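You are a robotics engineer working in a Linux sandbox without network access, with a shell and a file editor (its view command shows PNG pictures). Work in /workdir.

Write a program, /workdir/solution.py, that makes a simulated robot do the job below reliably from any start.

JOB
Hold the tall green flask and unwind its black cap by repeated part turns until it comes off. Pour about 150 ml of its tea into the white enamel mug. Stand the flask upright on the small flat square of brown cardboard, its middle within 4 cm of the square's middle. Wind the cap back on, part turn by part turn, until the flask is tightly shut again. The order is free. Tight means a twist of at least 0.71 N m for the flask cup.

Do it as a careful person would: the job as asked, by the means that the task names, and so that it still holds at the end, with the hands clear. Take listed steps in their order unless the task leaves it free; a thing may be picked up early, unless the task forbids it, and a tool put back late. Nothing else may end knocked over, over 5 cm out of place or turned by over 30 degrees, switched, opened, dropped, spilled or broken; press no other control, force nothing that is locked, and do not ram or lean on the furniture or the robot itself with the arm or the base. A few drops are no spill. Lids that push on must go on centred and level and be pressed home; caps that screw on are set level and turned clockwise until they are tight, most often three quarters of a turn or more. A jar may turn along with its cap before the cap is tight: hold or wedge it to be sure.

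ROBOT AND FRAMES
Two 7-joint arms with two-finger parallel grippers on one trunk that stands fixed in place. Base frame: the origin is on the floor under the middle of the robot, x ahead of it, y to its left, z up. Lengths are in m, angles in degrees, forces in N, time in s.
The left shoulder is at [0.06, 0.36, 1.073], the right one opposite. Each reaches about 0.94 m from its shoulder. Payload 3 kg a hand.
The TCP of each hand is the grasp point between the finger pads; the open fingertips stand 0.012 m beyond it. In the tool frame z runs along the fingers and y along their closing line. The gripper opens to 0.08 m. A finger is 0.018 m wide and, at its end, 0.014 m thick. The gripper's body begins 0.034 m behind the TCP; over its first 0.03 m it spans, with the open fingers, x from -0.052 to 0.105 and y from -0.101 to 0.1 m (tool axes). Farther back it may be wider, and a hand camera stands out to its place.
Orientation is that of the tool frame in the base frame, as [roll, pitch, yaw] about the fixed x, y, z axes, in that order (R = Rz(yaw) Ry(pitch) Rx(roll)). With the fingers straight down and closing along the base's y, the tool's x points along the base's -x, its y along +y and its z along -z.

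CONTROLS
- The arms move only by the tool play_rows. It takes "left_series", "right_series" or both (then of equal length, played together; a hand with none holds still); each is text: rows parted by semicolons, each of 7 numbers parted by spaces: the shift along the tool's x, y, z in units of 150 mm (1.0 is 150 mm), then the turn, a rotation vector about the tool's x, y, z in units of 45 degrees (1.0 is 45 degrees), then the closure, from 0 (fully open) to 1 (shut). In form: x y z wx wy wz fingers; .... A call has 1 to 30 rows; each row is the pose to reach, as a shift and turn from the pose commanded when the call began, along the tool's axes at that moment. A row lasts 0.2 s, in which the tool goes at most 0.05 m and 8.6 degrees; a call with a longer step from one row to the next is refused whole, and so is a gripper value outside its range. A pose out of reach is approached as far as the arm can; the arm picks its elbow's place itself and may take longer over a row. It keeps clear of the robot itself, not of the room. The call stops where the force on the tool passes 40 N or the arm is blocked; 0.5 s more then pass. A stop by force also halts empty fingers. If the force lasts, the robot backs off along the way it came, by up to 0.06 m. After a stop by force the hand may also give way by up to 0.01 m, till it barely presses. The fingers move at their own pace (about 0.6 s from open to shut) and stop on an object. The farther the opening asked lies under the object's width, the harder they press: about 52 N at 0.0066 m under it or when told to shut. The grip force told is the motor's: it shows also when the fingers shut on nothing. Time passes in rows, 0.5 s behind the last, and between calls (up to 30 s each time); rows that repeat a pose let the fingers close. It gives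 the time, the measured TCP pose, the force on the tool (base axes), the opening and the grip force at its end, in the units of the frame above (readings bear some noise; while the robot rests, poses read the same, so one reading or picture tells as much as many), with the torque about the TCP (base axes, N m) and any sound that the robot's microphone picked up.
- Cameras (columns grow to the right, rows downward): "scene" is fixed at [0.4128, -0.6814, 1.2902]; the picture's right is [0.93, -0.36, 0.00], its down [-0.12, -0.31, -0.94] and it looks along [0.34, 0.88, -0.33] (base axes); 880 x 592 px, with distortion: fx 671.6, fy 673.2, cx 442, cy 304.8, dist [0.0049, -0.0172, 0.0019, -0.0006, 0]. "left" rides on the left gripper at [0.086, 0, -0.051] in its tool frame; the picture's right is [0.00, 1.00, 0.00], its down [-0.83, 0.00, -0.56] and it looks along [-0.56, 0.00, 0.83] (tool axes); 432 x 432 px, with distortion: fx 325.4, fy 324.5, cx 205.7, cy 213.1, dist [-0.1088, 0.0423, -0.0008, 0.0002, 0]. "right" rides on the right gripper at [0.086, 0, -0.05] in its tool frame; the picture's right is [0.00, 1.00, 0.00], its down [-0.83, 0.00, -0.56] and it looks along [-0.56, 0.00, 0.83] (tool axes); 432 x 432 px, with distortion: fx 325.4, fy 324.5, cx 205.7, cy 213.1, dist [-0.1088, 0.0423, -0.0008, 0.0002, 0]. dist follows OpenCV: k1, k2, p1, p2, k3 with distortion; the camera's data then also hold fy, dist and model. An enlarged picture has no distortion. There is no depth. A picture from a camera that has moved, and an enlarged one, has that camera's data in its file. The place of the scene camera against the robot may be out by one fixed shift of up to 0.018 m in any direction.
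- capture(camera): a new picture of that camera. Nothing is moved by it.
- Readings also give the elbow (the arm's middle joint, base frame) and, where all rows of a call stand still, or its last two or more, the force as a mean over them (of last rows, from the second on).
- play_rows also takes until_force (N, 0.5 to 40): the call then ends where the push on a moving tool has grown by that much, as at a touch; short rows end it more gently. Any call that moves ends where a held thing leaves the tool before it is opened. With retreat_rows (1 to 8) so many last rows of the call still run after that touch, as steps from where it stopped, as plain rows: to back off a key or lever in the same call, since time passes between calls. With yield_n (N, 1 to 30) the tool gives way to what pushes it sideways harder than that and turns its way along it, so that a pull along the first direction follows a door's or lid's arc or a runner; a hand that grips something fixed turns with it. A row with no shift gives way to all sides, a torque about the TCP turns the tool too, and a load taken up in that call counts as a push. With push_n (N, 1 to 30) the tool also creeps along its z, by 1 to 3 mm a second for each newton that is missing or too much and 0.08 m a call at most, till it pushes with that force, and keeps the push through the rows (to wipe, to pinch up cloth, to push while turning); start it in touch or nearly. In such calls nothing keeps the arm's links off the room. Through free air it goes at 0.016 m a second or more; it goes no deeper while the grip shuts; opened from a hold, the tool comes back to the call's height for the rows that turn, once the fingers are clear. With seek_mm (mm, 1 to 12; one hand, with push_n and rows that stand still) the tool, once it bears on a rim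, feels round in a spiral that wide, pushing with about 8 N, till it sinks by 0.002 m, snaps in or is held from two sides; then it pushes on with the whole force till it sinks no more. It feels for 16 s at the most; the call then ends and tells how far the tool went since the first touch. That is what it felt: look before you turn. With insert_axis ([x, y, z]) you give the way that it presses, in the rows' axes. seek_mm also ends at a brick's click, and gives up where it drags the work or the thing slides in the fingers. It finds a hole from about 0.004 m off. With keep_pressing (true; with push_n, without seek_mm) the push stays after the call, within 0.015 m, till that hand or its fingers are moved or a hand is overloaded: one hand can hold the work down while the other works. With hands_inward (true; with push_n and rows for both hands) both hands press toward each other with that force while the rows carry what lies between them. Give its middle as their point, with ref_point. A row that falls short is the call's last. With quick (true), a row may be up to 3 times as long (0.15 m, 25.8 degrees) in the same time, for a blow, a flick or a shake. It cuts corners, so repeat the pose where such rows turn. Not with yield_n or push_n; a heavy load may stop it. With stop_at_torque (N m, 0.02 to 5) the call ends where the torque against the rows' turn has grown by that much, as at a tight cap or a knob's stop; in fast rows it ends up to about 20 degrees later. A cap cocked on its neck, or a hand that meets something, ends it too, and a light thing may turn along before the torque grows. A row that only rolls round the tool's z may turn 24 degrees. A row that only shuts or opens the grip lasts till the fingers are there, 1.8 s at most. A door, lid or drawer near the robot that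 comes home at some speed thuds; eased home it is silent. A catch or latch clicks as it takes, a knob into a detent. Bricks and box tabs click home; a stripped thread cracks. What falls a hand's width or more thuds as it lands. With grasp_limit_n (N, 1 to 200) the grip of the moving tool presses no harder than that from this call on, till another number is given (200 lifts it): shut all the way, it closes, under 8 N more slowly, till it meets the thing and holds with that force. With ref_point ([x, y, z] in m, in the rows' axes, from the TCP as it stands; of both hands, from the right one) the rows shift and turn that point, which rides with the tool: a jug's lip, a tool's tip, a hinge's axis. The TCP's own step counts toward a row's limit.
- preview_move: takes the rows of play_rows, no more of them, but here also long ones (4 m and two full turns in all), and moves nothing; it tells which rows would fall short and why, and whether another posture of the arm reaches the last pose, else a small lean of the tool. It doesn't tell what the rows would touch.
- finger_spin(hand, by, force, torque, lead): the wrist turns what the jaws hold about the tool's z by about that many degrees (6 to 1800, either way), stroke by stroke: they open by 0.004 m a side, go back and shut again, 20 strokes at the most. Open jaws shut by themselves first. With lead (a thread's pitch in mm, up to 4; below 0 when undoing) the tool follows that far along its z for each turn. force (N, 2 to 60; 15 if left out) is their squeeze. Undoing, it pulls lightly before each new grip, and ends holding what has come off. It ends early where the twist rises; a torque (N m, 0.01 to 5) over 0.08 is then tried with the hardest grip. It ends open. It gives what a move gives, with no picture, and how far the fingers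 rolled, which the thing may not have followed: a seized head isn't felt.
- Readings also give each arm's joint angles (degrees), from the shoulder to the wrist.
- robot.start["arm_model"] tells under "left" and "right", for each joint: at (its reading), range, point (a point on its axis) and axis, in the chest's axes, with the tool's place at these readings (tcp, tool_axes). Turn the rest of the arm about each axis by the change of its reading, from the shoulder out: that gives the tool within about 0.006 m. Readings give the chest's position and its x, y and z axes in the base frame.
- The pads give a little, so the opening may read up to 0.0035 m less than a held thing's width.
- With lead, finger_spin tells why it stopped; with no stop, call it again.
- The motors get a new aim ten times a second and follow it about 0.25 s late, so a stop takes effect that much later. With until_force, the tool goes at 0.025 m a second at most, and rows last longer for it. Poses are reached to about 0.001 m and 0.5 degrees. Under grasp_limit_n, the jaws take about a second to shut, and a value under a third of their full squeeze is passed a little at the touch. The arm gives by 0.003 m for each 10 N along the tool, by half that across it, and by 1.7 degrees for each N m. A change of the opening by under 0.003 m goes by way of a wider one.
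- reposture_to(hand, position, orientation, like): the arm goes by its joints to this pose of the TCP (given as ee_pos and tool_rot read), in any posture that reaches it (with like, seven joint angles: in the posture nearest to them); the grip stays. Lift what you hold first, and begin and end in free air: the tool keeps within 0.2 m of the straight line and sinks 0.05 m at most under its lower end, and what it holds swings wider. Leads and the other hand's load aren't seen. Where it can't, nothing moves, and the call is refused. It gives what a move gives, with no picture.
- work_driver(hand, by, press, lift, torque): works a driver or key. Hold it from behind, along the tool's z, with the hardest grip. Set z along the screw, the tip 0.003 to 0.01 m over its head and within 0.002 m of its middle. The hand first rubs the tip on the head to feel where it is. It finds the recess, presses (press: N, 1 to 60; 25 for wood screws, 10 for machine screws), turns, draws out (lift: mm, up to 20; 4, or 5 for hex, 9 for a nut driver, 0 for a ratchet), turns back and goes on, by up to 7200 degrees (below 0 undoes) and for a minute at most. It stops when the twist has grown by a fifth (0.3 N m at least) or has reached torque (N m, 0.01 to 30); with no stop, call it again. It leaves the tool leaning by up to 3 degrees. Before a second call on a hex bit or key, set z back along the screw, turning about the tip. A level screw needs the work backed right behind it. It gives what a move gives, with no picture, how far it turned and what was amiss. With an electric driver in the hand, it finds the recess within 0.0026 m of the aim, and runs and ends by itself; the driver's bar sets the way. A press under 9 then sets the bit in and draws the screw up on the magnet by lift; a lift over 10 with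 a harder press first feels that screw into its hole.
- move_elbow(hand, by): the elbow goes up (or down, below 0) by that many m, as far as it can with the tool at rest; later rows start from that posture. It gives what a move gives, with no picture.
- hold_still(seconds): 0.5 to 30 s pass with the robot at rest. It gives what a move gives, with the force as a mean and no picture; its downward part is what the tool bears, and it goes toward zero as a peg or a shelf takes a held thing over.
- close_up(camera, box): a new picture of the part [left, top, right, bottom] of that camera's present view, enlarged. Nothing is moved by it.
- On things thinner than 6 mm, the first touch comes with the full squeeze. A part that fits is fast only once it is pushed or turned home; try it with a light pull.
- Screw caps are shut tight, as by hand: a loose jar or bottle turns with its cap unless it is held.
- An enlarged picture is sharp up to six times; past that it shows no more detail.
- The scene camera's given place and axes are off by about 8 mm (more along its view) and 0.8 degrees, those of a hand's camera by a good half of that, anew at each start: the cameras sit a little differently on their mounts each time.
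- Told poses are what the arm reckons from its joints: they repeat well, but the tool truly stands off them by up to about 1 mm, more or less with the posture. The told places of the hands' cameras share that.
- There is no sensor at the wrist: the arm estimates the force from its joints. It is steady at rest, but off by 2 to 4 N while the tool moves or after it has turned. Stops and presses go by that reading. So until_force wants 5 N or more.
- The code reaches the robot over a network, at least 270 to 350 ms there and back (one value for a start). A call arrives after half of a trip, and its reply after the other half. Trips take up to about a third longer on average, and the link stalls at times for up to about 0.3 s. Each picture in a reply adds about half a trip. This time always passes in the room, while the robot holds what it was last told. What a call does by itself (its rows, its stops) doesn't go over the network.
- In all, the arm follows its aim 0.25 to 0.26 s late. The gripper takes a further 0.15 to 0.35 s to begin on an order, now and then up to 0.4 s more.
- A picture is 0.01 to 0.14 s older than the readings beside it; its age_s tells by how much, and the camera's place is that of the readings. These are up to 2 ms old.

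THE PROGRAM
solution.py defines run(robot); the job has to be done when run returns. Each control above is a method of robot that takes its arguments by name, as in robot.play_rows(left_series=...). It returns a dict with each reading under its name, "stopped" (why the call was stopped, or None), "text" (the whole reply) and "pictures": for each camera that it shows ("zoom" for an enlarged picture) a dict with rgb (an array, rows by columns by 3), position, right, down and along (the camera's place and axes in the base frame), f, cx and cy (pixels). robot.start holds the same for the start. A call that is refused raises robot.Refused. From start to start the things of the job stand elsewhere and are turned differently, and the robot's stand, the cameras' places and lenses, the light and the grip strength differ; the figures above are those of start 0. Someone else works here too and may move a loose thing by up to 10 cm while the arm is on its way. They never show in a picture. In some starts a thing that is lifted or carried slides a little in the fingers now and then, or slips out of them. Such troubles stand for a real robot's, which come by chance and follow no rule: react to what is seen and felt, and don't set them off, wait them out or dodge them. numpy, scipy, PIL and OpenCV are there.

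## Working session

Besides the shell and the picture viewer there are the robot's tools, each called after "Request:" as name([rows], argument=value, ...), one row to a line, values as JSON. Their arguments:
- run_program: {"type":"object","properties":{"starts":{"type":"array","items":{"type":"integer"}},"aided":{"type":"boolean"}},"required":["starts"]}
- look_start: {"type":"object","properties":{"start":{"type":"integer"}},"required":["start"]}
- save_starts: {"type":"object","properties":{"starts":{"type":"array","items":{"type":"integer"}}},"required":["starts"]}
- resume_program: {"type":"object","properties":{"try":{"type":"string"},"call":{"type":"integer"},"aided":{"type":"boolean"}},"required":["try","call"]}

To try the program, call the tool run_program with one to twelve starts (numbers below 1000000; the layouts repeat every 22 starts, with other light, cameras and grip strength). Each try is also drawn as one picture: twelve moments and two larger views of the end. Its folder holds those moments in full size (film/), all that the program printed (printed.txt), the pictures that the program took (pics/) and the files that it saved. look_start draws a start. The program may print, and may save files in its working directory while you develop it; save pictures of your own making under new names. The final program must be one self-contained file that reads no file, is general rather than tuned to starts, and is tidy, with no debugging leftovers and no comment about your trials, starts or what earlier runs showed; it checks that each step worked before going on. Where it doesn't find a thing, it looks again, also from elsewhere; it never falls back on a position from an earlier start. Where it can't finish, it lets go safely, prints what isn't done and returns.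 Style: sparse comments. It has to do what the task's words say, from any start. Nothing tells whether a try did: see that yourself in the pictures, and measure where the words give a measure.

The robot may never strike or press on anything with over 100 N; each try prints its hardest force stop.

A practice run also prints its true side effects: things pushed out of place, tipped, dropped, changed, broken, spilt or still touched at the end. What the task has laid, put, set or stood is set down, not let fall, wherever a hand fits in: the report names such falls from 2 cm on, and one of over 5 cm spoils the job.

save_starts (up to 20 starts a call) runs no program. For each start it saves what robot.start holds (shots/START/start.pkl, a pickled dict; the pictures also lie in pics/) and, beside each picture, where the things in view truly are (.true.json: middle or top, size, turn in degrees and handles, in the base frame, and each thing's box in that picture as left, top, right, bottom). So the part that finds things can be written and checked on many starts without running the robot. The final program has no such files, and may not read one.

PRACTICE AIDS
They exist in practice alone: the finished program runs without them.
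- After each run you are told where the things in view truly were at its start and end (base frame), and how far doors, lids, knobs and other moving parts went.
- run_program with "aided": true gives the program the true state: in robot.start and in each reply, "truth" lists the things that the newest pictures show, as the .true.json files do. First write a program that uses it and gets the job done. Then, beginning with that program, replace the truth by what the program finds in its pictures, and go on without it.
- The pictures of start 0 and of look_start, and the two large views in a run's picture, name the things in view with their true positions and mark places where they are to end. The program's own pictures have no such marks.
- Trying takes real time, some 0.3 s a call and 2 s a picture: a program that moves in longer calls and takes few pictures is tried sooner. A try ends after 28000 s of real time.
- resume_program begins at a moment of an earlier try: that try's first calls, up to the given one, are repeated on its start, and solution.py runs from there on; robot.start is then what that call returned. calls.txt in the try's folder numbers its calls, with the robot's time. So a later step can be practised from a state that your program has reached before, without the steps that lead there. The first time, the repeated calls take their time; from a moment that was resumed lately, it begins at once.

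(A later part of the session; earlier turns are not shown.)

```bash
cd /workdir; sed -n 1,520p solution.py
```

```text
"""Uncap the flask, pour a measure of tea, cap it again and stand it on the cardboard.

The right hand holds the flask from the side. The left hand works the cap from above,
and its camera watches the level in the mug.
"""
from collections import Counter
from itertools import product

import cv2
import numpy as np
from scipy import ndimage
from scipy.optimize import least_squares
from scipy.spatial.transform import Rotation

BENCH_Z = 0.800
BODY_RADIUS = 0.038
SHOULDER_HEIGHT, NECK_RADIUS, FLASK_HEIGHT = 0.193, 0.0275, 0.253
CAP_RADIUS, CAP_HEIGHT, CAP_TOP = 0.037, 0.066, 0.265
CAP_PROFILE = np.array([(-0.033, 0.0365), (-0.027, 0.0365), (0.027, 0.034), (0.031, 0.0325), (0.033, 0.029)])
RIM_RADIUS, RIM_TUBE, RIM_HEIGHT = 0.043, 0.0014, 0.079
MUG_BORE, MUG_DEPTH = 0.0395, 0.0755
CARD_SIZE, CARD_THICKNESS = (0.100, 0.075), 0.004

CELL = 0.002
UP = np.array([0.0, 0.0, 1.0])


def norm(v):
    return np.linalg.norm(v, axis=-1)


def unit(v):
    return v / norm(v)[..., None]


def level(degrees):
    """The horizontal unit vector of a bearing."""
    a = np.radians(degrees)
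    return np.stack([np.cos(a), np.sin(a), 0 * a], axis=-1)


def bearing(v):
    return np.degrees(np.arctan2(v[1], v[0]))


def apart(a, b):
    return norm(np.asarray(a)[..., :2] - np.asarray(b)[..., :2])


def turn(axis, degrees):
    return Rotation.from_rotvec(np.asarray(axis, float) * degrees, degrees=True).as_matrix()


def frame_about(axis):
    """Axes with x along this one and y level."""
    across = level(bearing(axis) + 90)
    return np.c_[axis, across, np.cross(axis, across)]


# ---------------------------------------------------------------- pictures

class View:
    """A picture and its camera, corrected by `mount` (shift, then turn, in camera axes)."""

    def __init__(self, picture, mount=np.zeros(6)):
        axes = np.array([picture["right"], picture["down"], picture["along"]], float)
        self.eye = np.array(picture["position"], float) + mount[:3] @ axes
        self.axes = turn(mount[3:], 1).T @ axes
        self.focal = np.array([picture["f"], picture.get("fy") or picture["f"]])
        self.centre = np.array([picture["cx"], picture["cy"]])
        self.dist = np.zeros(5) if picture.get("dist") is None else picture["dist"]
        self.size = np.array(picture["rgb"].shape[1::-1])
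        self.rgb = cv2.GaussianBlur(picture["rgb"].astype(np.float32), (0, 0), 0.7)
        self.log = np.log(self.rgb + 8)
        self.light, bright = self.log.mean(axis=2), self.log.max(axis=2)
        self.black = np.percentile(bright, 70) - bright - 1.5 * np.maximum(np.ptp(self.log, axis=2) - 0.35, 0)
        self.navy = 0.5 * self.log[..., 2] - 1.5 * self.log[..., 0]
        self.green = self.log[..., 1] - np.maximum(self.log[..., 0], self.log[..., 2])

    def project(self, points):
        local = (np.asarray(points) - self.eye) @ self.axes.T
        depth = np.maximum(local[..., 2], 1e-3)
        x, y = (np.clip(local[..., i] / depth, -1.5, 1.5) for i in (0, 1))
        k1, k2, p1, p2, k3 = self.dist
        r2 = x * x + y * y
        gain = 1 + r2 * (k1 + r2 * (k2 + r2 * k3))
        bent = np.stack([x * gain + 2 * p1 * x * y + p2 * (r2 + 2 * x * x),
                         y * gain + 2 * p2 * x * y + p1 * (r2 + 2 * y * y)], axis=-1)
        return bent * self.focal + self.centre

    def shows(self, pixels):
        return ((pixels >= 1) & (pixels <= self.size - 2)).all(axis=-1)


def sample(image, pixels):
    if image.ndim == 3:
        return np.stack([sample(image[..., c], pixels) for c in range(3)], axis=-1)
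    where = np.moveaxis(pixels[..., ::-1], -1, 0)
    return ndimage.map_coordinates(image, where, order=1, mode="nearest")


def grid(middle, half, z, cell=CELL):
    steps = np.arange(-round(half / cell), round(half / cell) + 1) * cell
    x, y = np.meshgrid(middle[0] + steps, middle[1] + steps, indexing="ij")
    return np.stack([x, y, np.full_like(x, z)], axis=-1)


def peak(points, score):
    at = np.unravel_index(score.argmax(), score.shape)
    return points[at].copy(), score[at]


def mean_under(image, mask):
    kernel = (mask / mask.sum()).astype(np.float32)
    return cv2.filter2D(image.astype(np.float32), -1, kernel, borderType=cv2.BORDER_CONSTANT)


def fit_outline(view, image, outline, start, spread, reaches, least_drop):
    """Fit outline(values) -> (points, outward directions) to where the image falls off.

    Returns the values and the share of the visible outline that lies on such an edge.
    """
    values = start = np.array(start, float)
    spread = np.broadcast_to(spread, start.shape).astype(float)
    for reach in reaches:
        points, outward = outline(values)
        pixels = view.project(points)
        normals = unit(view.project(points + 1e-4 * outward) - pixels + 1e-12)
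        steps = np.arange(-reach - 2, reach + 2.1, 0.25)
        profile = sample(image, pixels[:, None] + steps[:, None] * normals[:, None])
        drop = profile[:, :-16] - profile[:, 16:]
        best = (drop + profile[:, 4:-12] - profile[:, 12:-4]).argmax(axis=1)
        edges = pixels + steps[8 + best, None] * normals
        visible = view.shows(pixels)
        good = visible & view.shows(edges) & (drop[np.arange(len(best)), best] > least_drop)
        if good.sum() < 8:
            return values, 0.0

        def misses(v):
            return ((view.project(outline(v)[0]) - edges) * normals).sum(axis=1)[good]

        def costs(change):
            soft = max(0.8, reach / 5)
            miss = misses(values + spread * change) / soft
            return np.r_[soft * np.sign(miss) * np.sqrt(np.log1p(miss ** 2)), (values - start) / spread + change]

        values = values + spread * least_squares(costs, np.zeros(len(values)), max_nfev=25).x
    return values, (np.abs(misses(values)) < 2).sum() / max(visible.sum(), len(visible) / 2)


def calibrate_mount(picture, tcp, axes):
    """How a hand camera sits on its mount, from the outline of the open finger pads."""
    view = View(picture)
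    points, outward = [], []
    for s in (-1, 1):
        corners = np.array([[8.75, 41.5 * s, 9.9], [8.75, 49.8 * s, 9.9], [8.75, 49.8 * s, -4.55],
                            [-10.4, 49.65 * s, -4.55], [-10.4, 41 * s, -4.55]]) / 1000
        for a, b, n in zip(corners, corners[1:], ([0, 0, 1], [0, s, 0.8], [-0.8, s, 0], [-1, 0, 0])):
            points += list(np.linspace(a, b, 10)[2:-2])
            outward += [n] * 6
    local = (np.array(points) @ axes.T + tcp - view.eye) @ view.axes.T
    outward = unit(np.array(outward, float)) @ axes.T

    def outline(mount):
        return view.eye + (local - mount[:3]) @ turn(mount[3:], 1) @ view.axes, outward

    steps = np.arange(-0.012, 0.0121, 0.001)
    shifts = np.stack(np.meshgrid(steps, steps, 1.75 * steps), axis=-1).reshape(-1, 3)
    shifted = view.eye + (local[::2] - shifts[:, None]) @ view.axes
    dark = np.clip(view.black, 0, 0.9)
    outside, inside = (sample(dark, view.project(shifted + d * outward[::2])) for d in (0.001, -0.001))
    shift, _ = peak(shifts, (np.clip(inside - outside, -0.4, 0.4) + np.minimum(inside, 0.5)).mean(axis=1))
    return fit_outline(view, -view.light, outline, np.r_[shift, 0, 0, 0],
                       [0.02, 0.02, 0.02, 0.25, 0.25, 1.0], (4, 2), 0.15)


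def silhouette(view, foot, axis, heights, radii):
    """Both side lines of a round thing as the camera sees them: points, outward directions."""
    toward = view.eye - foot
    toward = toward - (toward @ axis)[..., None] * axis
    distance = norm(toward)[..., None, None]
    toward = unit(toward)[..., None, :]
    heights, radii = (np.tile(v, 2)[:, None] for v in np.broadcast_arrays(heights, radii))
    side = np.repeat([1, -1], len(heights) // 2)[:, None]
    cos = np.minimum(radii / distance, 0.99)
    outward = cos * toward + side * np.sqrt(1 - cos ** 2) * np.cross(axis, toward)
    return foot[..., None, :] + heights * axis + radii * outward, outward


def ring(view, middle, axis, radius, ways):
    """Points of a circle in these directions from its middle, and outward directions as seen."""
    points = middle + radius * ways
    across = unit(np.cross(np.cross(axis, ways), points - view.eye))
    return points, across * np.sign((across * ways).sum(axis=1, keepdims=True))


def joined(*outlines):
    return [np.vstack(part) for part in zip(*outlines)]


def contrast(view, image, points, outward):
    outside, inside = (sample(image, view.project(points + d * outward)) for d in (0.0015, -0.0015))
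    return np.clip(inside - outside, -0.4, 0.4).mean()


def spot_flask(views, middle, half, cell):
    """The foot of the upright flask to about a cell, or None."""
    feet = grid(middle, half, BENCH_Z, cell)
    heights = np.linspace(0.03, 0.18, 6)
    total = 0
    for view in views:
        green = np.clip((view.green - 0.1) / 0.15, 0, 1)
        points, outward = silhouette(view, feet, UP, heights, BODY_RADIUS)
        inside, outside = (view.project(points + d * outward) for d in (-0.012, 0.012))
        cap = view.project(feet + (CAP_TOP + 0.03) * UP)
        score = view.shows(inside) * (1.3 * sample(green, inside) - 0.3 - sample(green, outside))
        total = total + score.mean(axis=-1) - 0.5 * view.shows(cap) * sample(green, cap)
    foot, score = peak(feet, ndimage.gaussian_filter(total, 0.005 / cell))
    return foot if score > 0.45 else None


def fit_flask(view, foot):
    """The foot and the axis of the standing flask from its two side lines, or None."""
    def place(v):
        axis = unit(np.r_[v[2:], 1])
        return np.r_[v[:2] - 0.13 * axis[:2], foot[2]], axis

    def outline(v):
        return silhouette(view, *place(v), np.linspace(0.04, 0.18, 24), BODY_RADIUS)

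    reach = round(0.014 * view.focal[0] / norm(foot + 0.12 * UP - view.eye))
    values, share = fit_outline(view, view.green, outline, [*foot[:2], 0, 0], 0.03, (reach, 8, 3), 0.08)
    if norm(values[2:]) < 0.04 or share < 0.9:
        values, share = fit_outline(view, view.green, outline, [*values[:2], 0, 0],
                                    [0.03, 0.03, 1e-5, 1e-5], (5, 3), 0.08)
    return place(values) if share > 0.6 else None


def fit_held_flask(view, tcp, axes, capped):
    """The middle of the held flask's shoulder in the tool frame, or None."""
    axis = axes[:, 0]
    ways = level(np.arange(-45, 46, 3) if capped else np.r_[-100:-55:3, 58:101:3]) @ -axes[:, ::-1].T

    def outline(v):
        middle = tcp + axes @ v
        body = silhouette(view, middle, axis, np.linspace(-0.018, -0.009, 4), BODY_RADIUS)
        if capped:
            points, outward = ring(view, middle + 0.0075 * axis, axis, CAP_RADIUS, ways)
            return joined(body, (points, -outward))
        return joined(body, ring(view, middle, axis, BODY_RADIUS - 0.0005, ways),
                      silhouette(view, middle, axis, np.linspace(0.02, 0.04, 8), NECK_RADIUS))

    image = np.minimum(cv2.GaussianBlur(view.green, (0, 0), 1.2), 0.3)
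    start = max(((x, y, z) for x in np.arange(0.012, 0.054, 0.002) for y in (-0.0015, 0, 0.0015)
                 for z in np.arange(-0.002, 0.018, 0.002)), key=lambda v: contrast(view, image, *outline(v)))
    middle, share = fit_outline(view, image, outline, start, 0.01, (12, 8, 5), 0.04)
    plain = not capped or contrast(view, image, *outline(middle)) > 0.11
    return middle if plain and share > 0.4 else None


def fit_held_cap(view, tcp, axes):
    """The middle of the cap, held from its closed end, in the tool frame; or None."""
    axis, ways = -axes[:, 2], level(np.arange(-50, 51, 4)) @ axes.T
    heights = np.linspace(-0.026, 0.014, 14)

    def outline(v):
        middle = tcp + axes @ v
        return joined(silhouette(view, middle, axis, heights, np.interp(heights, *CAP_PROFILE.T)),
                      ring(view, middle - CAP_HEIGHT / 2 * axis, axis, CAP_RADIUS, ways))

    image = -view.log.max(axis=2)
    start = max(((x, 0, z) for x in np.arange(-0.02, 0.021, 0.002) for z in np.arange(0, 0.045, 0.003)),
                key=lambda v: contrast(view, image, *outline(v)))
    middle, share = fit_outline(view, image, outline, start, 0.005, (10, 5, 3), 0.2)
    return middle if share > 0.35 else None


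def spot_mug(views, middle, half):
    """The middle of the mug's rim, a thin dark ring with white inside, or None."""
    margin = 26
    points = grid(middle, half + margin * CELL, BENCH_Z + RIM_HEIGHT)
    inner = np.s_[margin:-margin, margin:-margin]

    def around(image, radius):
        shifts = [np.c_[np.eye(2), -radius / CELL * way[1::-1]] for way in level(np.arange(0, 360, 15))]
        return np.array([cv2.warpAffine(np.float32(image), s, image.shape)[inner] for s in shifts])

    found = []
    for view in views:
        pixels = view.project(points)
        navy, log = sample(view.navy, pixels), sample(view.log, pixels)
        white = view.shows(pixels) & (np.ptp(log, axis=-1) < 0.55)
        blue = mean_under(log[..., 2] - log[..., 0] > 0.35, norm(grid((0, 0), 0.05, 0)) < 0.05)
        beside = np.maximum(around(navy, RIM_RADIUS - 0.004), around(navy, RIM_RADIUS + 0.004))
        ridge = np.clip((around(navy, RIM_RADIUS) - beside) / 0.06, 0, 1)
        score = (ridge * around(white, RIM_RADIUS - 0.01)).mean(axis=0)
        found.append(peak(points[inner], score * np.clip(1.7 - 6 * blue[inner], 0, 1)))
    rim, score = max(found, key=lambda f: f[1])
    return rim if score > 0.5 else None


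def fit_rim(view, rim, height_spread=1e-4):
    """The middle of the mug's rim, refined, or None. Its height follows only from its size."""
    ways = level(np.arange(0, 360, 6.0))

    def outline(middle):
        points, outward = ring(view, middle, UP, RIM_RADIUS, ways)
        return joined((points + RIM_TUBE * outward, outward), (points - RIM_TUBE * outward, -outward))

    reach = max(3, round(0.003 * view.focal[0] / norm(rim - view.eye)))
    middle, share = fit_outline(view, view.navy, outline, rim, [0.01, 0.01, height_spread], (reach, 3), 0.15)
    return middle if share > 0.3 else None


def tea_volume(view, rim):
    """Millilitres in the mug, from where the tea meets its far wall; None if that is hidden."""
    depths = np.arange(0.008, MUG_DEPTH + 0.009, 0.0005)
    ways = level(bearing(rim - view.eye) + np.arange(-75, 76, 3))
    wall = rim + MUG_BORE * ways - depths[:, None, None] * UP
    sight = view.eye - wall
    through = apart(wall + sight * depths[:, None, None] / sight[..., 2:], rim) < MUG_BORE - 0.001
    log = sample(view.log, view.project(wall))
    clear = through & (log[..., 1] - log[..., 0] < 0.12)
    dark, red = log[..., 0] - 2 * log[..., 2], log[..., 0] - log[..., 2]
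    if clear[:20].sum() < 100:
        return None
    tea = clear & (red - np.median(red[:20][clear[:20]]) > 0.09 + 2.5 * depths[:, None])
    above, below, deeper = np.s_[:-14], np.s_[4:-10], np.s_[14:]
    seen = clear[above] & clear[deeper]
    step = np.clip(dark[below] - dark[above], 0, 0.8) * tea[deeper] * seen
    score = ndimage.uniform_filter1d(step.sum(axis=1) / np.maximum(seen.sum(axis=1), 12), 3)
    depth, best = peak(depths[2:-12], score)
    if best < 0.1:
        return 0.0 if tea[-30:].sum() < 0.5 * clear[-30:].sum() else None
    return 1e6 * np.pi * MUG_BORE ** 2 * max(MUG_DEPTH - depth, 0.001)


def wood_colour(colours, weights):
    """The commonest warm colour (red over green, green over blue), or None."""
    red, yellow = colours[..., 0], colours[..., 1]
    warm = (weights > 0) & (red > 0.1) & (yellow > 0.17) & (red + yellow > 0.44) & (yellow < 0.7)
    if warm.sum() < 500:
        return None
    counts = np.histogram2d(red[warm], yellow[warm], 200, [[0, 1], [0, 1]], weights=(weights * yellow)[warm])[0]
    return peak(grid((0.5, 0.5), 0.5, 0, 0.005)[..., :2] + 0.0025, ndimage.gaussian_filter(counts, 3))[0]


def bench_maps(views, points):
    """How much each point of the bench top looks like bare wood, and like cardboard."""
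    wood = card = np.zeros(points.shape[:2])
    near = np.exp(-(apart(points, points.mean(axis=(0, 1))) / 0.3) ** 2)
    for view in views:
        pixels = view.project(points)
        colours = -np.diff(cv2.GaussianBlur(sample(view.log, pixels), (0, 0), 1.0))
        usual = wood_colour(colours, near * view.shows(pixels))
        if usual is not None:
            red, yellow = np.moveaxis(colours - usual, -1, 0)
            full = view.shows(pixels) * np.clip(2.5 - abs(red - 0.005) / 0.03, 0, 1)
            wood = np.maximum(wood, full * np.clip(2.75 - abs(yellow - red) / 0.02, 0, 1))
            card = np.maximum(card, full * np.clip(2.75 - abs(yellow - red + 0.092) / 0.02, 0, 1))
    return wood, card


def card_outlines():
    """For each way that the cardboard may be turned, how far each cell lies beyond its edge."""
    offsets = grid((0, 0), 0.08, 0)
    return [(abs(offsets @ turn(UP, angle))[..., :2] - np.array(CARD_SIZE) / 2).max(axis=-1)
            for angle in range(0, 180, 10)]


def spot_card(views, middle, half, least=0.5):
    """The middle of the cardboard, or None. Hidden parts count neither way, the specks of worn wood against."""
    points = grid(middle, half, BENCH_Z + CARD_THICKNESS)
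    wood, card = bench_maps(views, points)
    seen = np.float32(np.minimum(wood + card, 1))
    specks = cv2.morphologyEx(seen, cv2.MORPH_BLACKHAT, np.uint8(norm(grid((0, 0), 0.02, 0)) < 0.021))
    found = [peak(points, mean_under(card - wood - specks, beyond < 0) - mean_under(card, abs(beyond - 0.009) < 0.005))
             for beyond in card_outlines()]
    middle, score = max(found, key=lambda f: f[1])
    return middle if score > least else None


def card_is_gone(views, middle):
    """Whether bare wood shows where the cardboard should be."""
    points = grid(middle, 0.2, BENCH_Z + CARD_THICKNESS)
    wood, card = bench_maps(views, points)
    near = apart(points, middle) < 0.012
    return min(mean_under(wood * (1 - card), beyond < 0)[near].min() for beyond in card_outlines()) > 0.12


def bare_places(views, middle):
    """Places on the bench with a hand's width of bare wood around them."""
    points = grid(middle, 0.3, BENCH_Z)
    bare = mean_under(bench_maps(views, points)[0], norm(grid((0, 0), 0.05, 0)) < 0.05)
    return points[::10, ::10][bare[::10, ::10] > 0.95]


def spot_cap(view, places, least):
    """The one of these places that holds a dark lump of the cap's size, or None."""
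    dark = np.clip((view.black - 0.5) / 0.3, 0, 1)
    pixels = view.project(places)
    scale = view.focal[0] / np.maximum((places - view.eye) @ view.axes[2], 0.05)
    circle = scale[:, None, None] * level(np.arange(0, 360, 20))[:, :2]
    core, inside, outside = (sample(dark, pixels[:, None] + r * circle).mean(axis=1) for r in (0.012, 0.036, 0.056))
    place, score = peak(places, view.shows(pixels) * (core + inside) / 2 - outside)
    return place if score > least else None


def draw_cap(view, middle, axis):
    """How much the cap would darken each pixel; its hollow is darkest."""
    circle = level(np.arange(0, 360, 10))[:, :2] @ frame_about(axis)[:, 1:].T
    hollow = [(CAP_PROFILE[:1] - [0, 0.007], 255)] * int((middle - view.eye) @ axis > CAP_HEIGHT / 2)
    image = np.zeros(view.black.shape, np.uint8)
    for profile, shade in [(CAP_PROFILE, 150)] + hollow:
        pixels = view.project(np.vstack([middle + height * axis + radius * circle for height, radius in profile]))
        cv2.fillConvexPoly(image, cv2.convexHull(np.int32(pixels * 16)), shade, shift=4)
    return image


def match_cap(view, middle, axis):
    """How well the cap's edges fit the picture near this place, and the level shift that fits best."""
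    drawn = draw_cap(view, middle, axis)
    if not drawn.any():
        return 0.0, np.zeros(3)
    room = round(0.012 * view.focal[0] / norm(middle - view.eye))
    left, top, width, height = cv2.boundingRect(drawn)

    def around(image, margin):
        size = width + 2 * margin, height + 2 * margin
        return cv2.getRectSubPix(np.float32(image), size, (left + (width - 1) / 2, top + (height - 1) / 2))

    def edges(part):
        return np.float32(cv2.GaussianBlur(part, (0, 0), 0.06 * room) - cv2.GaussianBlur(part, (0, 0), 0.25 * room))

    dark = np.interp(around(view.black, 3 * room), [0.2, 0.9, 1.3, 2.1], [0, 1, 1.2, 2.2])
    _, score, _, at = cv2.minMaxLoc(cv2.matchTemplate(edges(dark), edges(around(drawn, room)), cv2.TM_CCOEFF_NORMED))
    slopes = (view.project(middle + 0.001 * np.eye(3)[:2]) - view.project(middle)) / 0.001
    return score, np.r_[(np.array(at) - 2 * room) @ np.linalg.pinv(slopes), 0]


def fit_cap(views, poses, least):
    """The best of these poses (middle, axis toward the closed end), shifted as the last view asks; or None."""
    matches = [[match_cap(view, *pose) for view in views] for pose in poses]
    scores = [np.mean([score for score, _ in match]) for match in matches]
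    best = np.argmax(scores)
    middle, axis = poses[best]
    return (middle + matches[best][-1][1], axis) if scores[best] > least else None


# ---------------------------------------------------------------- arms

SHOULDERS = {"left": np.array([0.06, 0.36, 1.073]), "right": np.array([0.06, -0.36, 1.073])}
HAND_CAMERA = np.array([0.086, 0.0, -0.051])
MOST_STRETCH = 0.695
FOOT_IN_HAND = np.array([-0.147, 0.0, 0.006])
CAP_IN_HAND = np.array([0.0, 0.0, 0.007])
CAP_MIDDLE = CAP_TOP - CAP_HEIGHT / 2
CAP_CLEAR = 0.085
CARRY = 0.018
SWING = 40
LEAD = 0.004
TEA_ML = 150
TRIES = 4
TIGHT, LOOSE, OFF = "tight", "loose", "off"

# Balls (x, y, z, radius in the tool frame) that cover the fingers, palm, camera and wrist.
HAND_BALLS = np.array([(0, y, 0, 0.012) for y in (-0.05, 0.05)]
                      + [(0, y, -0.064, 0.036) for y in (-0.075, -0.025, 0.025, 0.075)]
                      + [(0.088, 0, -0.062, 0.028), (0, 0, -0.13, 0.07), (0, 0, -0.21, 0.085)])


class Setback(Exception):
    """A step did not work out; it may be begun again till its tries are used up."""
    tries = 1


class Slip(Setback):
    tries = 0.4


def stretch(hand, tcp, axes):
    """Distance from the shoulder to the wrist for this pose."""
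    wrist = (tcp - SHOULDERS[hand]) @ axes - [0, 0, 0.207]
    return np.hypot(norm(wrist[:2]) - 0.088, wrist[2])


def side_axes(foot):
    """Axes of the right hand on an upright flask at this place: x up, z toward the flask."""
    reach = foot - SHOULDERS["right"]
    along = level(bearing(reach) + np.interp(norm(reach[:2]), [0.39, 0.52, 0.85, 0.92], [62, 36, 33, 24]))
    return np.c_[UP, np.cross(along, UP), along]


def side_posture(foot):
    """Joint angles for that grasp; on a long reach the elbow is tucked in, clear of the shelving."""
    tuck = np.interp(apart(foot, SHOULDERS["right"]), [0.65, 0.8], [3, 27])
    return [tuck, 10, -tuck, 130, 115 + tuck / 5, 65, 25]


def cap_grasp(middle, frame, roll, slant=0):
    """The left hand on a cap whose axis is the frame's x: rolled about it, then slanted off it."""
    axes = np.c_[frame[:, 2], frame[:, 1], -frame[:, 0]] @ turn(UP, roll) @ turn([0, 1, 0], slant)
    along = 0.016 if abs(slant) <= 90 else -0.016
    back = min(0.022 * abs(np.sin(np.radians(slant))) - 0.01, 0.007)
    return middle + along * frame[:, 0] - back * axes[:, 2], axes


def within_reach(tcp, axes):
    """The pose, drawn toward the left shoulder as far as that arm needs."""
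    while stretch("left", tcp, axes) > MOST_STRETCH:
        tcp = tcp + 0.005 * unit(SHOULDERS["left"] + 0.1 * UP - tcp)
    return tcp, axes


def overhead(tcp, axes):
    """The pose, raised above the flask's height."""
    return within_reach(np.r_[tcp[:2], max(tcp[2], BENCH_Z + 0.36)], axes)


def heading(axes):
```

```bash
cd /workdir; sed -n 520,880p solution.py
```

```text
def heading(axes):
    """How far the left hand is turned about the vertical; its wrist's stop is near 0 and 360."""
    return (bearing(axes[:, 1]) + 180) % 360


def hand_balls(tcp, axes):
    return np.c_[tcp + HAND_BALLS[:, :3] @ axes.T, HAND_BALLS[:, 3]]


class Arm:
    """One arm; `readings` holds the robot's latest reply and is shared by both."""

    def __init__(self, robot, name, readings):
        self.robot, self.name, self.readings = robot, name, readings
        self.closure = 0
        picture = robot.start["pictures"][name]
        mount, share = calibrate_mount(picture, self.tcp, self.axes)
        self.mount = mount if share > 0.5 else np.zeros(6)
        self.first_view, self.first_pose = View(picture, self.mount), (self.tcp, self.axes)
        self.first_posture = self.reading("joint angles")

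    def reading(self, key):
        return np.array(self.readings[f"{self.name}_{key}"], float)

    @property
    def tcp(self):
        return self.reading("ee_pos")

    @property
    def axes(self):
        return Rotation.from_euler("xyz", self.reading("tool_rot"), degrees=True).as_matrix()

    @property
    def stopped(self):
        return self.readings["stopped"]

    @property
    def holding(self):
        return self.closure == 1 and 0.062 < self.reading("finger_gap") < 0.078

    def play(self, rows, **options):
        """Rows of shift (m), turn (degrees) and closure, in the tool's axes."""
        scaled = np.array(rows, float) / [0.15, 0.15, 0.15, 45, 45, 45, 1]
        series = ";".join(" ".join(f"{v:.5f}" for v in row) for row in scaled)
        self.readings.update(self.robot.play_rows(**{f"{self.name}_series": series}, **options))
        self.closure = rows[-1][6]

    def grip(self, closure, **options):
        self.play([[0, 0, 0, 0, 0, 0, closure]], **options)

    def path(self, poses, step):
        """Poses one row apart, on straight lines from here through these."""
        path = [(self.tcp, self.axes)]
        for tcp, axes in poses:
            start, start_axes = path[-1]
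            spin = Rotation.from_matrix(start_axes.T @ axes).as_rotvec(degrees=True)
            count = int(max(norm(tcp - start) / step, norm(spin) / 7.5)) + 1
            path += [(start + t * (tcp - start), start_axes @ turn(spin, t))
                     for t in np.arange(1, count + 1) / count]
        return path[1:]

    def follow(self, poses, step=0.035, **options):
        """Go through the poses; tells whether the last one was reached."""
        path = self.path(poses, step)
        for first in range(0, len(path), 30):
            part = path[first:first + 30]
            self.play([[*(tcp - self.tcp) @ self.axes,
                        *Rotation.from_matrix(self.axes.T @ axes).as_rotvec(degrees=True), self.closure]
                       for tcp, axes in part], **options)
            if self.stopped or not self.is_at(*part[-1]):
                return False
        return True

    def is_at(self, tcp, axes):
        return norm(tcp - self.tcp) < 0.005 and Rotation.from_matrix(self.axes.T @ axes).magnitude() < 0.04

    def move(self, *poses, **options):
        if not self.follow(poses, **options):
            raise Setback(f"the {self.name} arm stopped short ({self.stopped or 'out of reach'})")

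    def reposture(self, tcp, axes, like):
        yaw = bearing(axes[:, 0])
        rest = turn(UP, -yaw) @ axes
        angles = np.r_[-bearing(rest[1, 1:]), -bearing(rest[::2, 0]), yaw]
        self.readings.update(self.robot.reposture_to(hand=self.name, position=tcp.tolist(),
                                                     orientation=angles.tolist(), like=[float(q) for q in like]))

    def view(self):
        return View(self.robot.capture(camera=self.name)["pictures"][self.name], self.mount)

    def close_up(self, point, half):
        first, (tcp, axes) = self.first_view, self.first_pose
        point = tcp + axes @ ((point - self.tcp) @ self.axes)
        size = min(half * first.focal[0] / norm(point - first.eye), 200)
        middle = np.clip(first.project(point), size, first.size - size)
        box = [int(v) for v in (*middle - size, *middle + size)]
        return View(self.robot.close_up(camera=self.name, box=box)["pictures"]["zoom"], self.mount)


def rolls(start, end, step, closure, lead=0.0, shift=0.0):
    """Rows that roll about the tool's z, following a thread of this lead."""
    angles = np.linspace(start, end, int(np.ceil(abs(end - start) / step)) + 1)[1:]
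    return [[0, 0, shift + lead * (a - start) / 360, 0, 0, a, closure] for a in angles]


# ---------------------------------------------------------------- the job

class Job:
    def __init__(self, robot):
        self.robot = robot
        readings = dict(robot.start)
        self.left, self.right = Arm(robot, "left", readings), Arm(robot, "right", readings)
        self.flask = self.rim = self.card = self.station = None
        self.overview = [self.left.first_view, self.right.first_view]
        self.foot_in_hand, self.grip_in_doubt = FOOT_IN_HAND, False
        self.cap, self.seat, self.slant, self.cap_slide = TIGHT, None, 0, np.zeros(3)
        self.poured, self.pour_angle, self.tipped = 0.0, 66.0, 0.0
        self.stood = False
        self.failures = Counter()

    @property
    def filled(self):
        return self.poured >= TEA_ML - 16

    def next_step(self):
        """The most pressing step that is due and has not been given up, or None."""
        pouring = not self.filled and max(self.failures[self.uncap], self.failures[self.pour]) < TRIES
        due = {self.survey: True} if self.station is None else {
            self.fetch_cap: self.cap == OFF and not self.left.holding,
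            self.uncap: pouring and self.cap != OFF,
            self.pour: pouring,
            self.seat_cap: self.cap == OFF and self.left.holding and abs(self.slant) <= 90,
            self.lay_cap: self.cap == OFF and self.left.holding,
            self.tighten: self.cap == LOOSE,
            self.stand: not self.stood}
        return next((step for step in due if due[step] and self.failures[step] < TRIES), None)

    # Finding things

    def survey(self):
        views = self.overview
        scene = View(self.robot.start["pictures"]["scene"])
        others = [(self.right, -0.05, -35), (self.left, -0.08, -35), (self.left, 0.1, 0), (self.right, 0.08, 20)]
        while True:
            self.flask = spot_flask(views[-3:] + [scene], (0.65, -0.15), 0.7, 0.01)
            if self.flask is not None:
                self.rim = spot_mug(views, self.flask, 0.33)
                self.card = spot_card(views, self.flask, 0.4)
                if self.rim is not None and self.card is not None:
                    break
            if not others:
                raise Setback("the flask, the mug or the cardboard is not to be seen")
            arm, shift, angle = others.pop(0)
            arm.follow([(arm.first_pose[0] + [0, shift, 0], turn(UP, angle) @ arm.first_pose[1])])
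            views.append(arm.view())
        self.choose_station()

    def choose_station(self):
        """The cap is worked on the cardboard, unless the left hand reaches the flask better where it is."""
        own, card = (apart(spot, SHOULDERS["left"]) for spot in (self.flask, self.card))
        clear = apart(self.flask, self.card) > 0.1
        self.station = self.flask if clear and card > max(own, 0.78) else self.card

    def refresh(self, view):
        """Take note if this view shows the mug or the cardboard at a new place."""
        rim, card = spot_mug([view], self.rim, 0.13), spot_card([view], self.card, 0.22, 0.6)
        if rim is not None and apart(rim, self.rim) > 0.012:
            self.rim = rim
        if card is not None and card_is_gone([view], self.card):
            self.card = card

    def watch(self, target, side):
        """Point the left camera down at the target, past the cap, from about this side."""
        choices = []
        for off in range(-20, 100, 5):
            for steep in (52, 46):
                sight = -np.cos(np.radians(steep)) * level(side + off) - np.sin(np.radians(steep)) * UP
                eye = target + sight * max(BENCH_Z + 0.41 - target[2], 0.3) / sight[2]
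                across = level(side + off - 90)
                axes = np.c_[across, np.cross(sight, across), sight] @ turn([0, 1, 0], 13)
                tcp = eye - axes @ HAND_CAMERA
                excess = max(stretch("left", tcp, axes) - 0.68, 0)
                choices.append((abs(off) + 2 * (52 - steep) + 5000 * excess, tcp, axes))
        self.swing_left(*min(choices, key=lambda c: c[0])[1:])

    def swing_left(self, tcp, axes):
        """Move the left hand in free air, within its reach and turning the way its wrist has room for."""
        left = self.left
        if left.is_at(*within_reach(tcp, axes)):
            return
        now, then = heading(left.axes), heading(axes)
        halfway = overhead((left.tcp + tcp) / 2, turn(UP, (now + then) / 2 + 90) @ np.diag([-1, 1, -1]))
        path = left.path([halfway] * int(abs(then - now) > 130) + [(tcp, axes)], 0.02 if left.holding else 0.04)
        left.move(*[within_reach(*pose) for pose in path], step=0.045)

    def raise_left(self):
        """Take the left hand back along its fingers and up; it lets go of all but the loose cap."""
        left = self.left
        if left.closure and not (self.cap == OFF and left.holding):
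            left.grip(0)
        if left.tcp[2] < BENCH_Z + 0.295:
            way = UP if left.closure else -left.axes[:, 2]
            back = left.tcp + min(0.075, BENCH_Z + 0.32 - left.tcp[2]) * way, left.axes
            left.move(back, overhead(*back), step=0.015 if left.holding else 0.035)

    def rest_left(self):
        """Raise the left hand and, if it is empty, bring the arm back to its first posture."""
        left = self.left
        self.raise_left()
        if not left.holding and not left.is_at(*left.first_pose):
            left.follow([overhead(left.tcp, left.axes)])
            left.reposture(*left.first_pose, left.first_posture)

    # The flask

    def grasp_flask(self):
        """Close in on the flask from the side, looking anew at each stage, and grip it."""
        right = self.right
        axis, stages = UP, [(0.2, 0.16), (0.13, 0.04), (0.06, 0.0)]

        def behind(distance, above=0.0):
            axes = turn(np.cross(UP, axis), 57.3) @ side_axes(self.flask)
            return self.flask + axes @ (np.array([above, 0, -distance]) - FOOT_IN_HAND), axes

        stage = 0 if right.axes[2, 2] < -0.5 else 1
        if stage == 0:
            right.reposture(*behind(*stages[0]), side_posture(self.flask))
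        for _ in range(10):
            view = right.view()
            found = fit_flask(view, self.flask)
            if found is None:
                rough = spot_flask([view], self.flask, 0.14, 0.005)
                found = None if rough is None else fit_flask(view, rough)
            self.refresh(view)
            if found is None:
                if stage == 0:
                    raise Setback("the flask is not where it was")
                stage -= 1
            else:
                shift = apart(found[0], self.flask)
                self.flask, axis = found if stage else (found[0] + 0.13 * found[1] * [1, 1, 0], UP)
                if stage == 2 and shift < 0.012:
                    break
                stage = 2 if stage and shift < 0.03 else 1
            tcp, axes = behind(*stages[stage])
            back = max((right.tcp - tcp) @ axes[:, 2], 0) * right.axes[:, 2]
            right.move((right.tcp - back, right.axes), (tcp, axes))
        else:
            raise Setback("the flask does not stay in place")
        right.move(behind(0.05), behind(0.0), step=0.012)
        right.grip(1)
        if not right.holding:
            raise Setback("the fingers missed the flask")
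        self.foot_in_hand, self.grip_in_doubt = FOOT_IN_HAND, False
        self.flask_has_slid()

    def flask_has_slid(self):
        """Measure where the flask sits in the hand; tells whether it has slid, None if that is not to be seen."""
        right = self.right
        if not right.holding:
            return True
        shoulder = fit_held_flask(right.view(), right.tcp, right.axes, self.cap != OFF)
        if shoulder is None:
            return None
        self.foot_in_hand = shoulder * [1, 0, 1] - [SHOULDER_HEIGHT, 0, 0]
        return norm(self.foot_in_hand - FOOT_IN_HAND) > 0.009

    def secure_flask(self):
        slid = self.flask_has_slid()
        if slid or (slid is None and self.grip_in_doubt):
            self.release_flask()
            self.grasp_flask()

    def release_flask(self):
        right = self.right
        if right.holding:
            self.tip(0)
            self.flask = np.r_[self.foot[:2], BENCH_Z]
            self.set_down(self.flask)
        if right.closure:
            right.grip(0)
            right.move((right.tcp - 0.085 * right.axes[:, 2], right.axes), step=0.012)

    @property
    def foot(self):
        return self.right.tcp + self.right.axes @ self.foot_in_hand

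    def hand_pose(self, foot, axes):
        return foot - axes @ self.foot_in_hand, axes

    def move_flask(self, *places, **options):
        self.right.move(*[self.hand_pose(*place) for place in places], **options)

    def carry(self, goal):
        """Carry the flask upright, just over the bench and round the mug, checking the grip often."""
        start = self.foot
        first = bearing(start - self.rim)
        sweep = (bearing(goal - self.rim) - first + 180) % 360 - 180
        arc = self.rim + 0.125 * level(first + np.linspace(0, sweep, int(abs(sweep) / 35) + 2)[1:-1])
        corners = [np.r_[point[:2], BENCH_Z + CARRY] for point in (start, *arc, goal)]
        for a, b in zip(corners, corners[1:]):
            feet = np.linspace(a, b, int(norm(b - a) / 0.035) + 2)
            for leg in zip(feet, feet[1:]):
                self.move_flask(*[(foot, side_axes(foot)) for foot in leg], step=0.02)
                slid = self.flask_has_slid()
                if slid or (slid is None and self.flask_hangs_low()):
                    raise Slip("the flask slid in the fingers")

    def flask_hangs_low(self):
        """Feel for the bench, for when the camera sits too near the flask to show the grip."""
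        right = self.right
        right.follow([(right.tcp - 0.011 * UP, right.axes)], step=0.003, until_force=8)
        return bool(right.stopped)

    def set_down(self, goal):
        right = self.right
        upright = side_axes(goal)
        if right.axes[2, 0] < 0.9995:
            self.move_flask((self.foot + 0.002 * UP, upright))
        for _ in range(3):
            right.follow([self.hand_pose(goal - 0.007 * UP, upright)], step=0.002, until_force=8)
            if not right.stopped or self.foot[2] < goal[2] + 0.005:
                break

    def present_flask(self):
        """Rest the flask on the bench, leaning as far as the left hand needs to reach its top."""
        if apart(self.foot, self.station) > 0.012:
            self.carry(self.station)
        self.set_down(np.r_[self.foot[:2], self.station[2]])
        foot, upright = self.foot, side_axes(self.station)
        hinge = level(bearing(SHOULDERS["left"] - foot) + 90)
        for lean in range(0, 25, 2):
            place = foot + 0.0007 * lean * UP, turn(hinge, lean) @ upright
            if stretch("left", *self.cap_pose(CAP_CLEAR + self.cap_slide[2], 0, *place)) < MOST_STRETCH:
                break
        if lean:
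            self.move_flask(place)
        if self.flask_has_slid():
            raise Slip("the flask slid in the fingers")
        return self.foot, self.right.axes

    # The cap

    @staticmethod
    def cap_pose(above, roll, foot, frame):
        """The left hand on the flask's axis, its camera turned away from the right hand."""
        return cap_grasp(foot + (CAP_MIDDLE + above) * frame[:, 0], frame, roll)

    def beside_neck(self, tcp, axes):
        """The same pose moved sideways off the neck, away from the right hand."""
        return within_reach(tcp + 0.09 * self.right.axes[:, 2], axes)

    def grip_cap(self, roll):
        """Take hold of the cap on the flask, coming from above unless the fingers are around it."""
        left, right = self.left, self.right
        if norm(left.tcp - self.cap_pose(0, roll, self.foot, right.axes)[0]) > 0.018:
            self.raise_left()
            self.secure_flask()
            place = self.present_flask()
            self.swing_left(*self.cap_pose(CAP_CLEAR, roll, *place))
            left.move(self.cap_pose(0.045, roll, *place))
```

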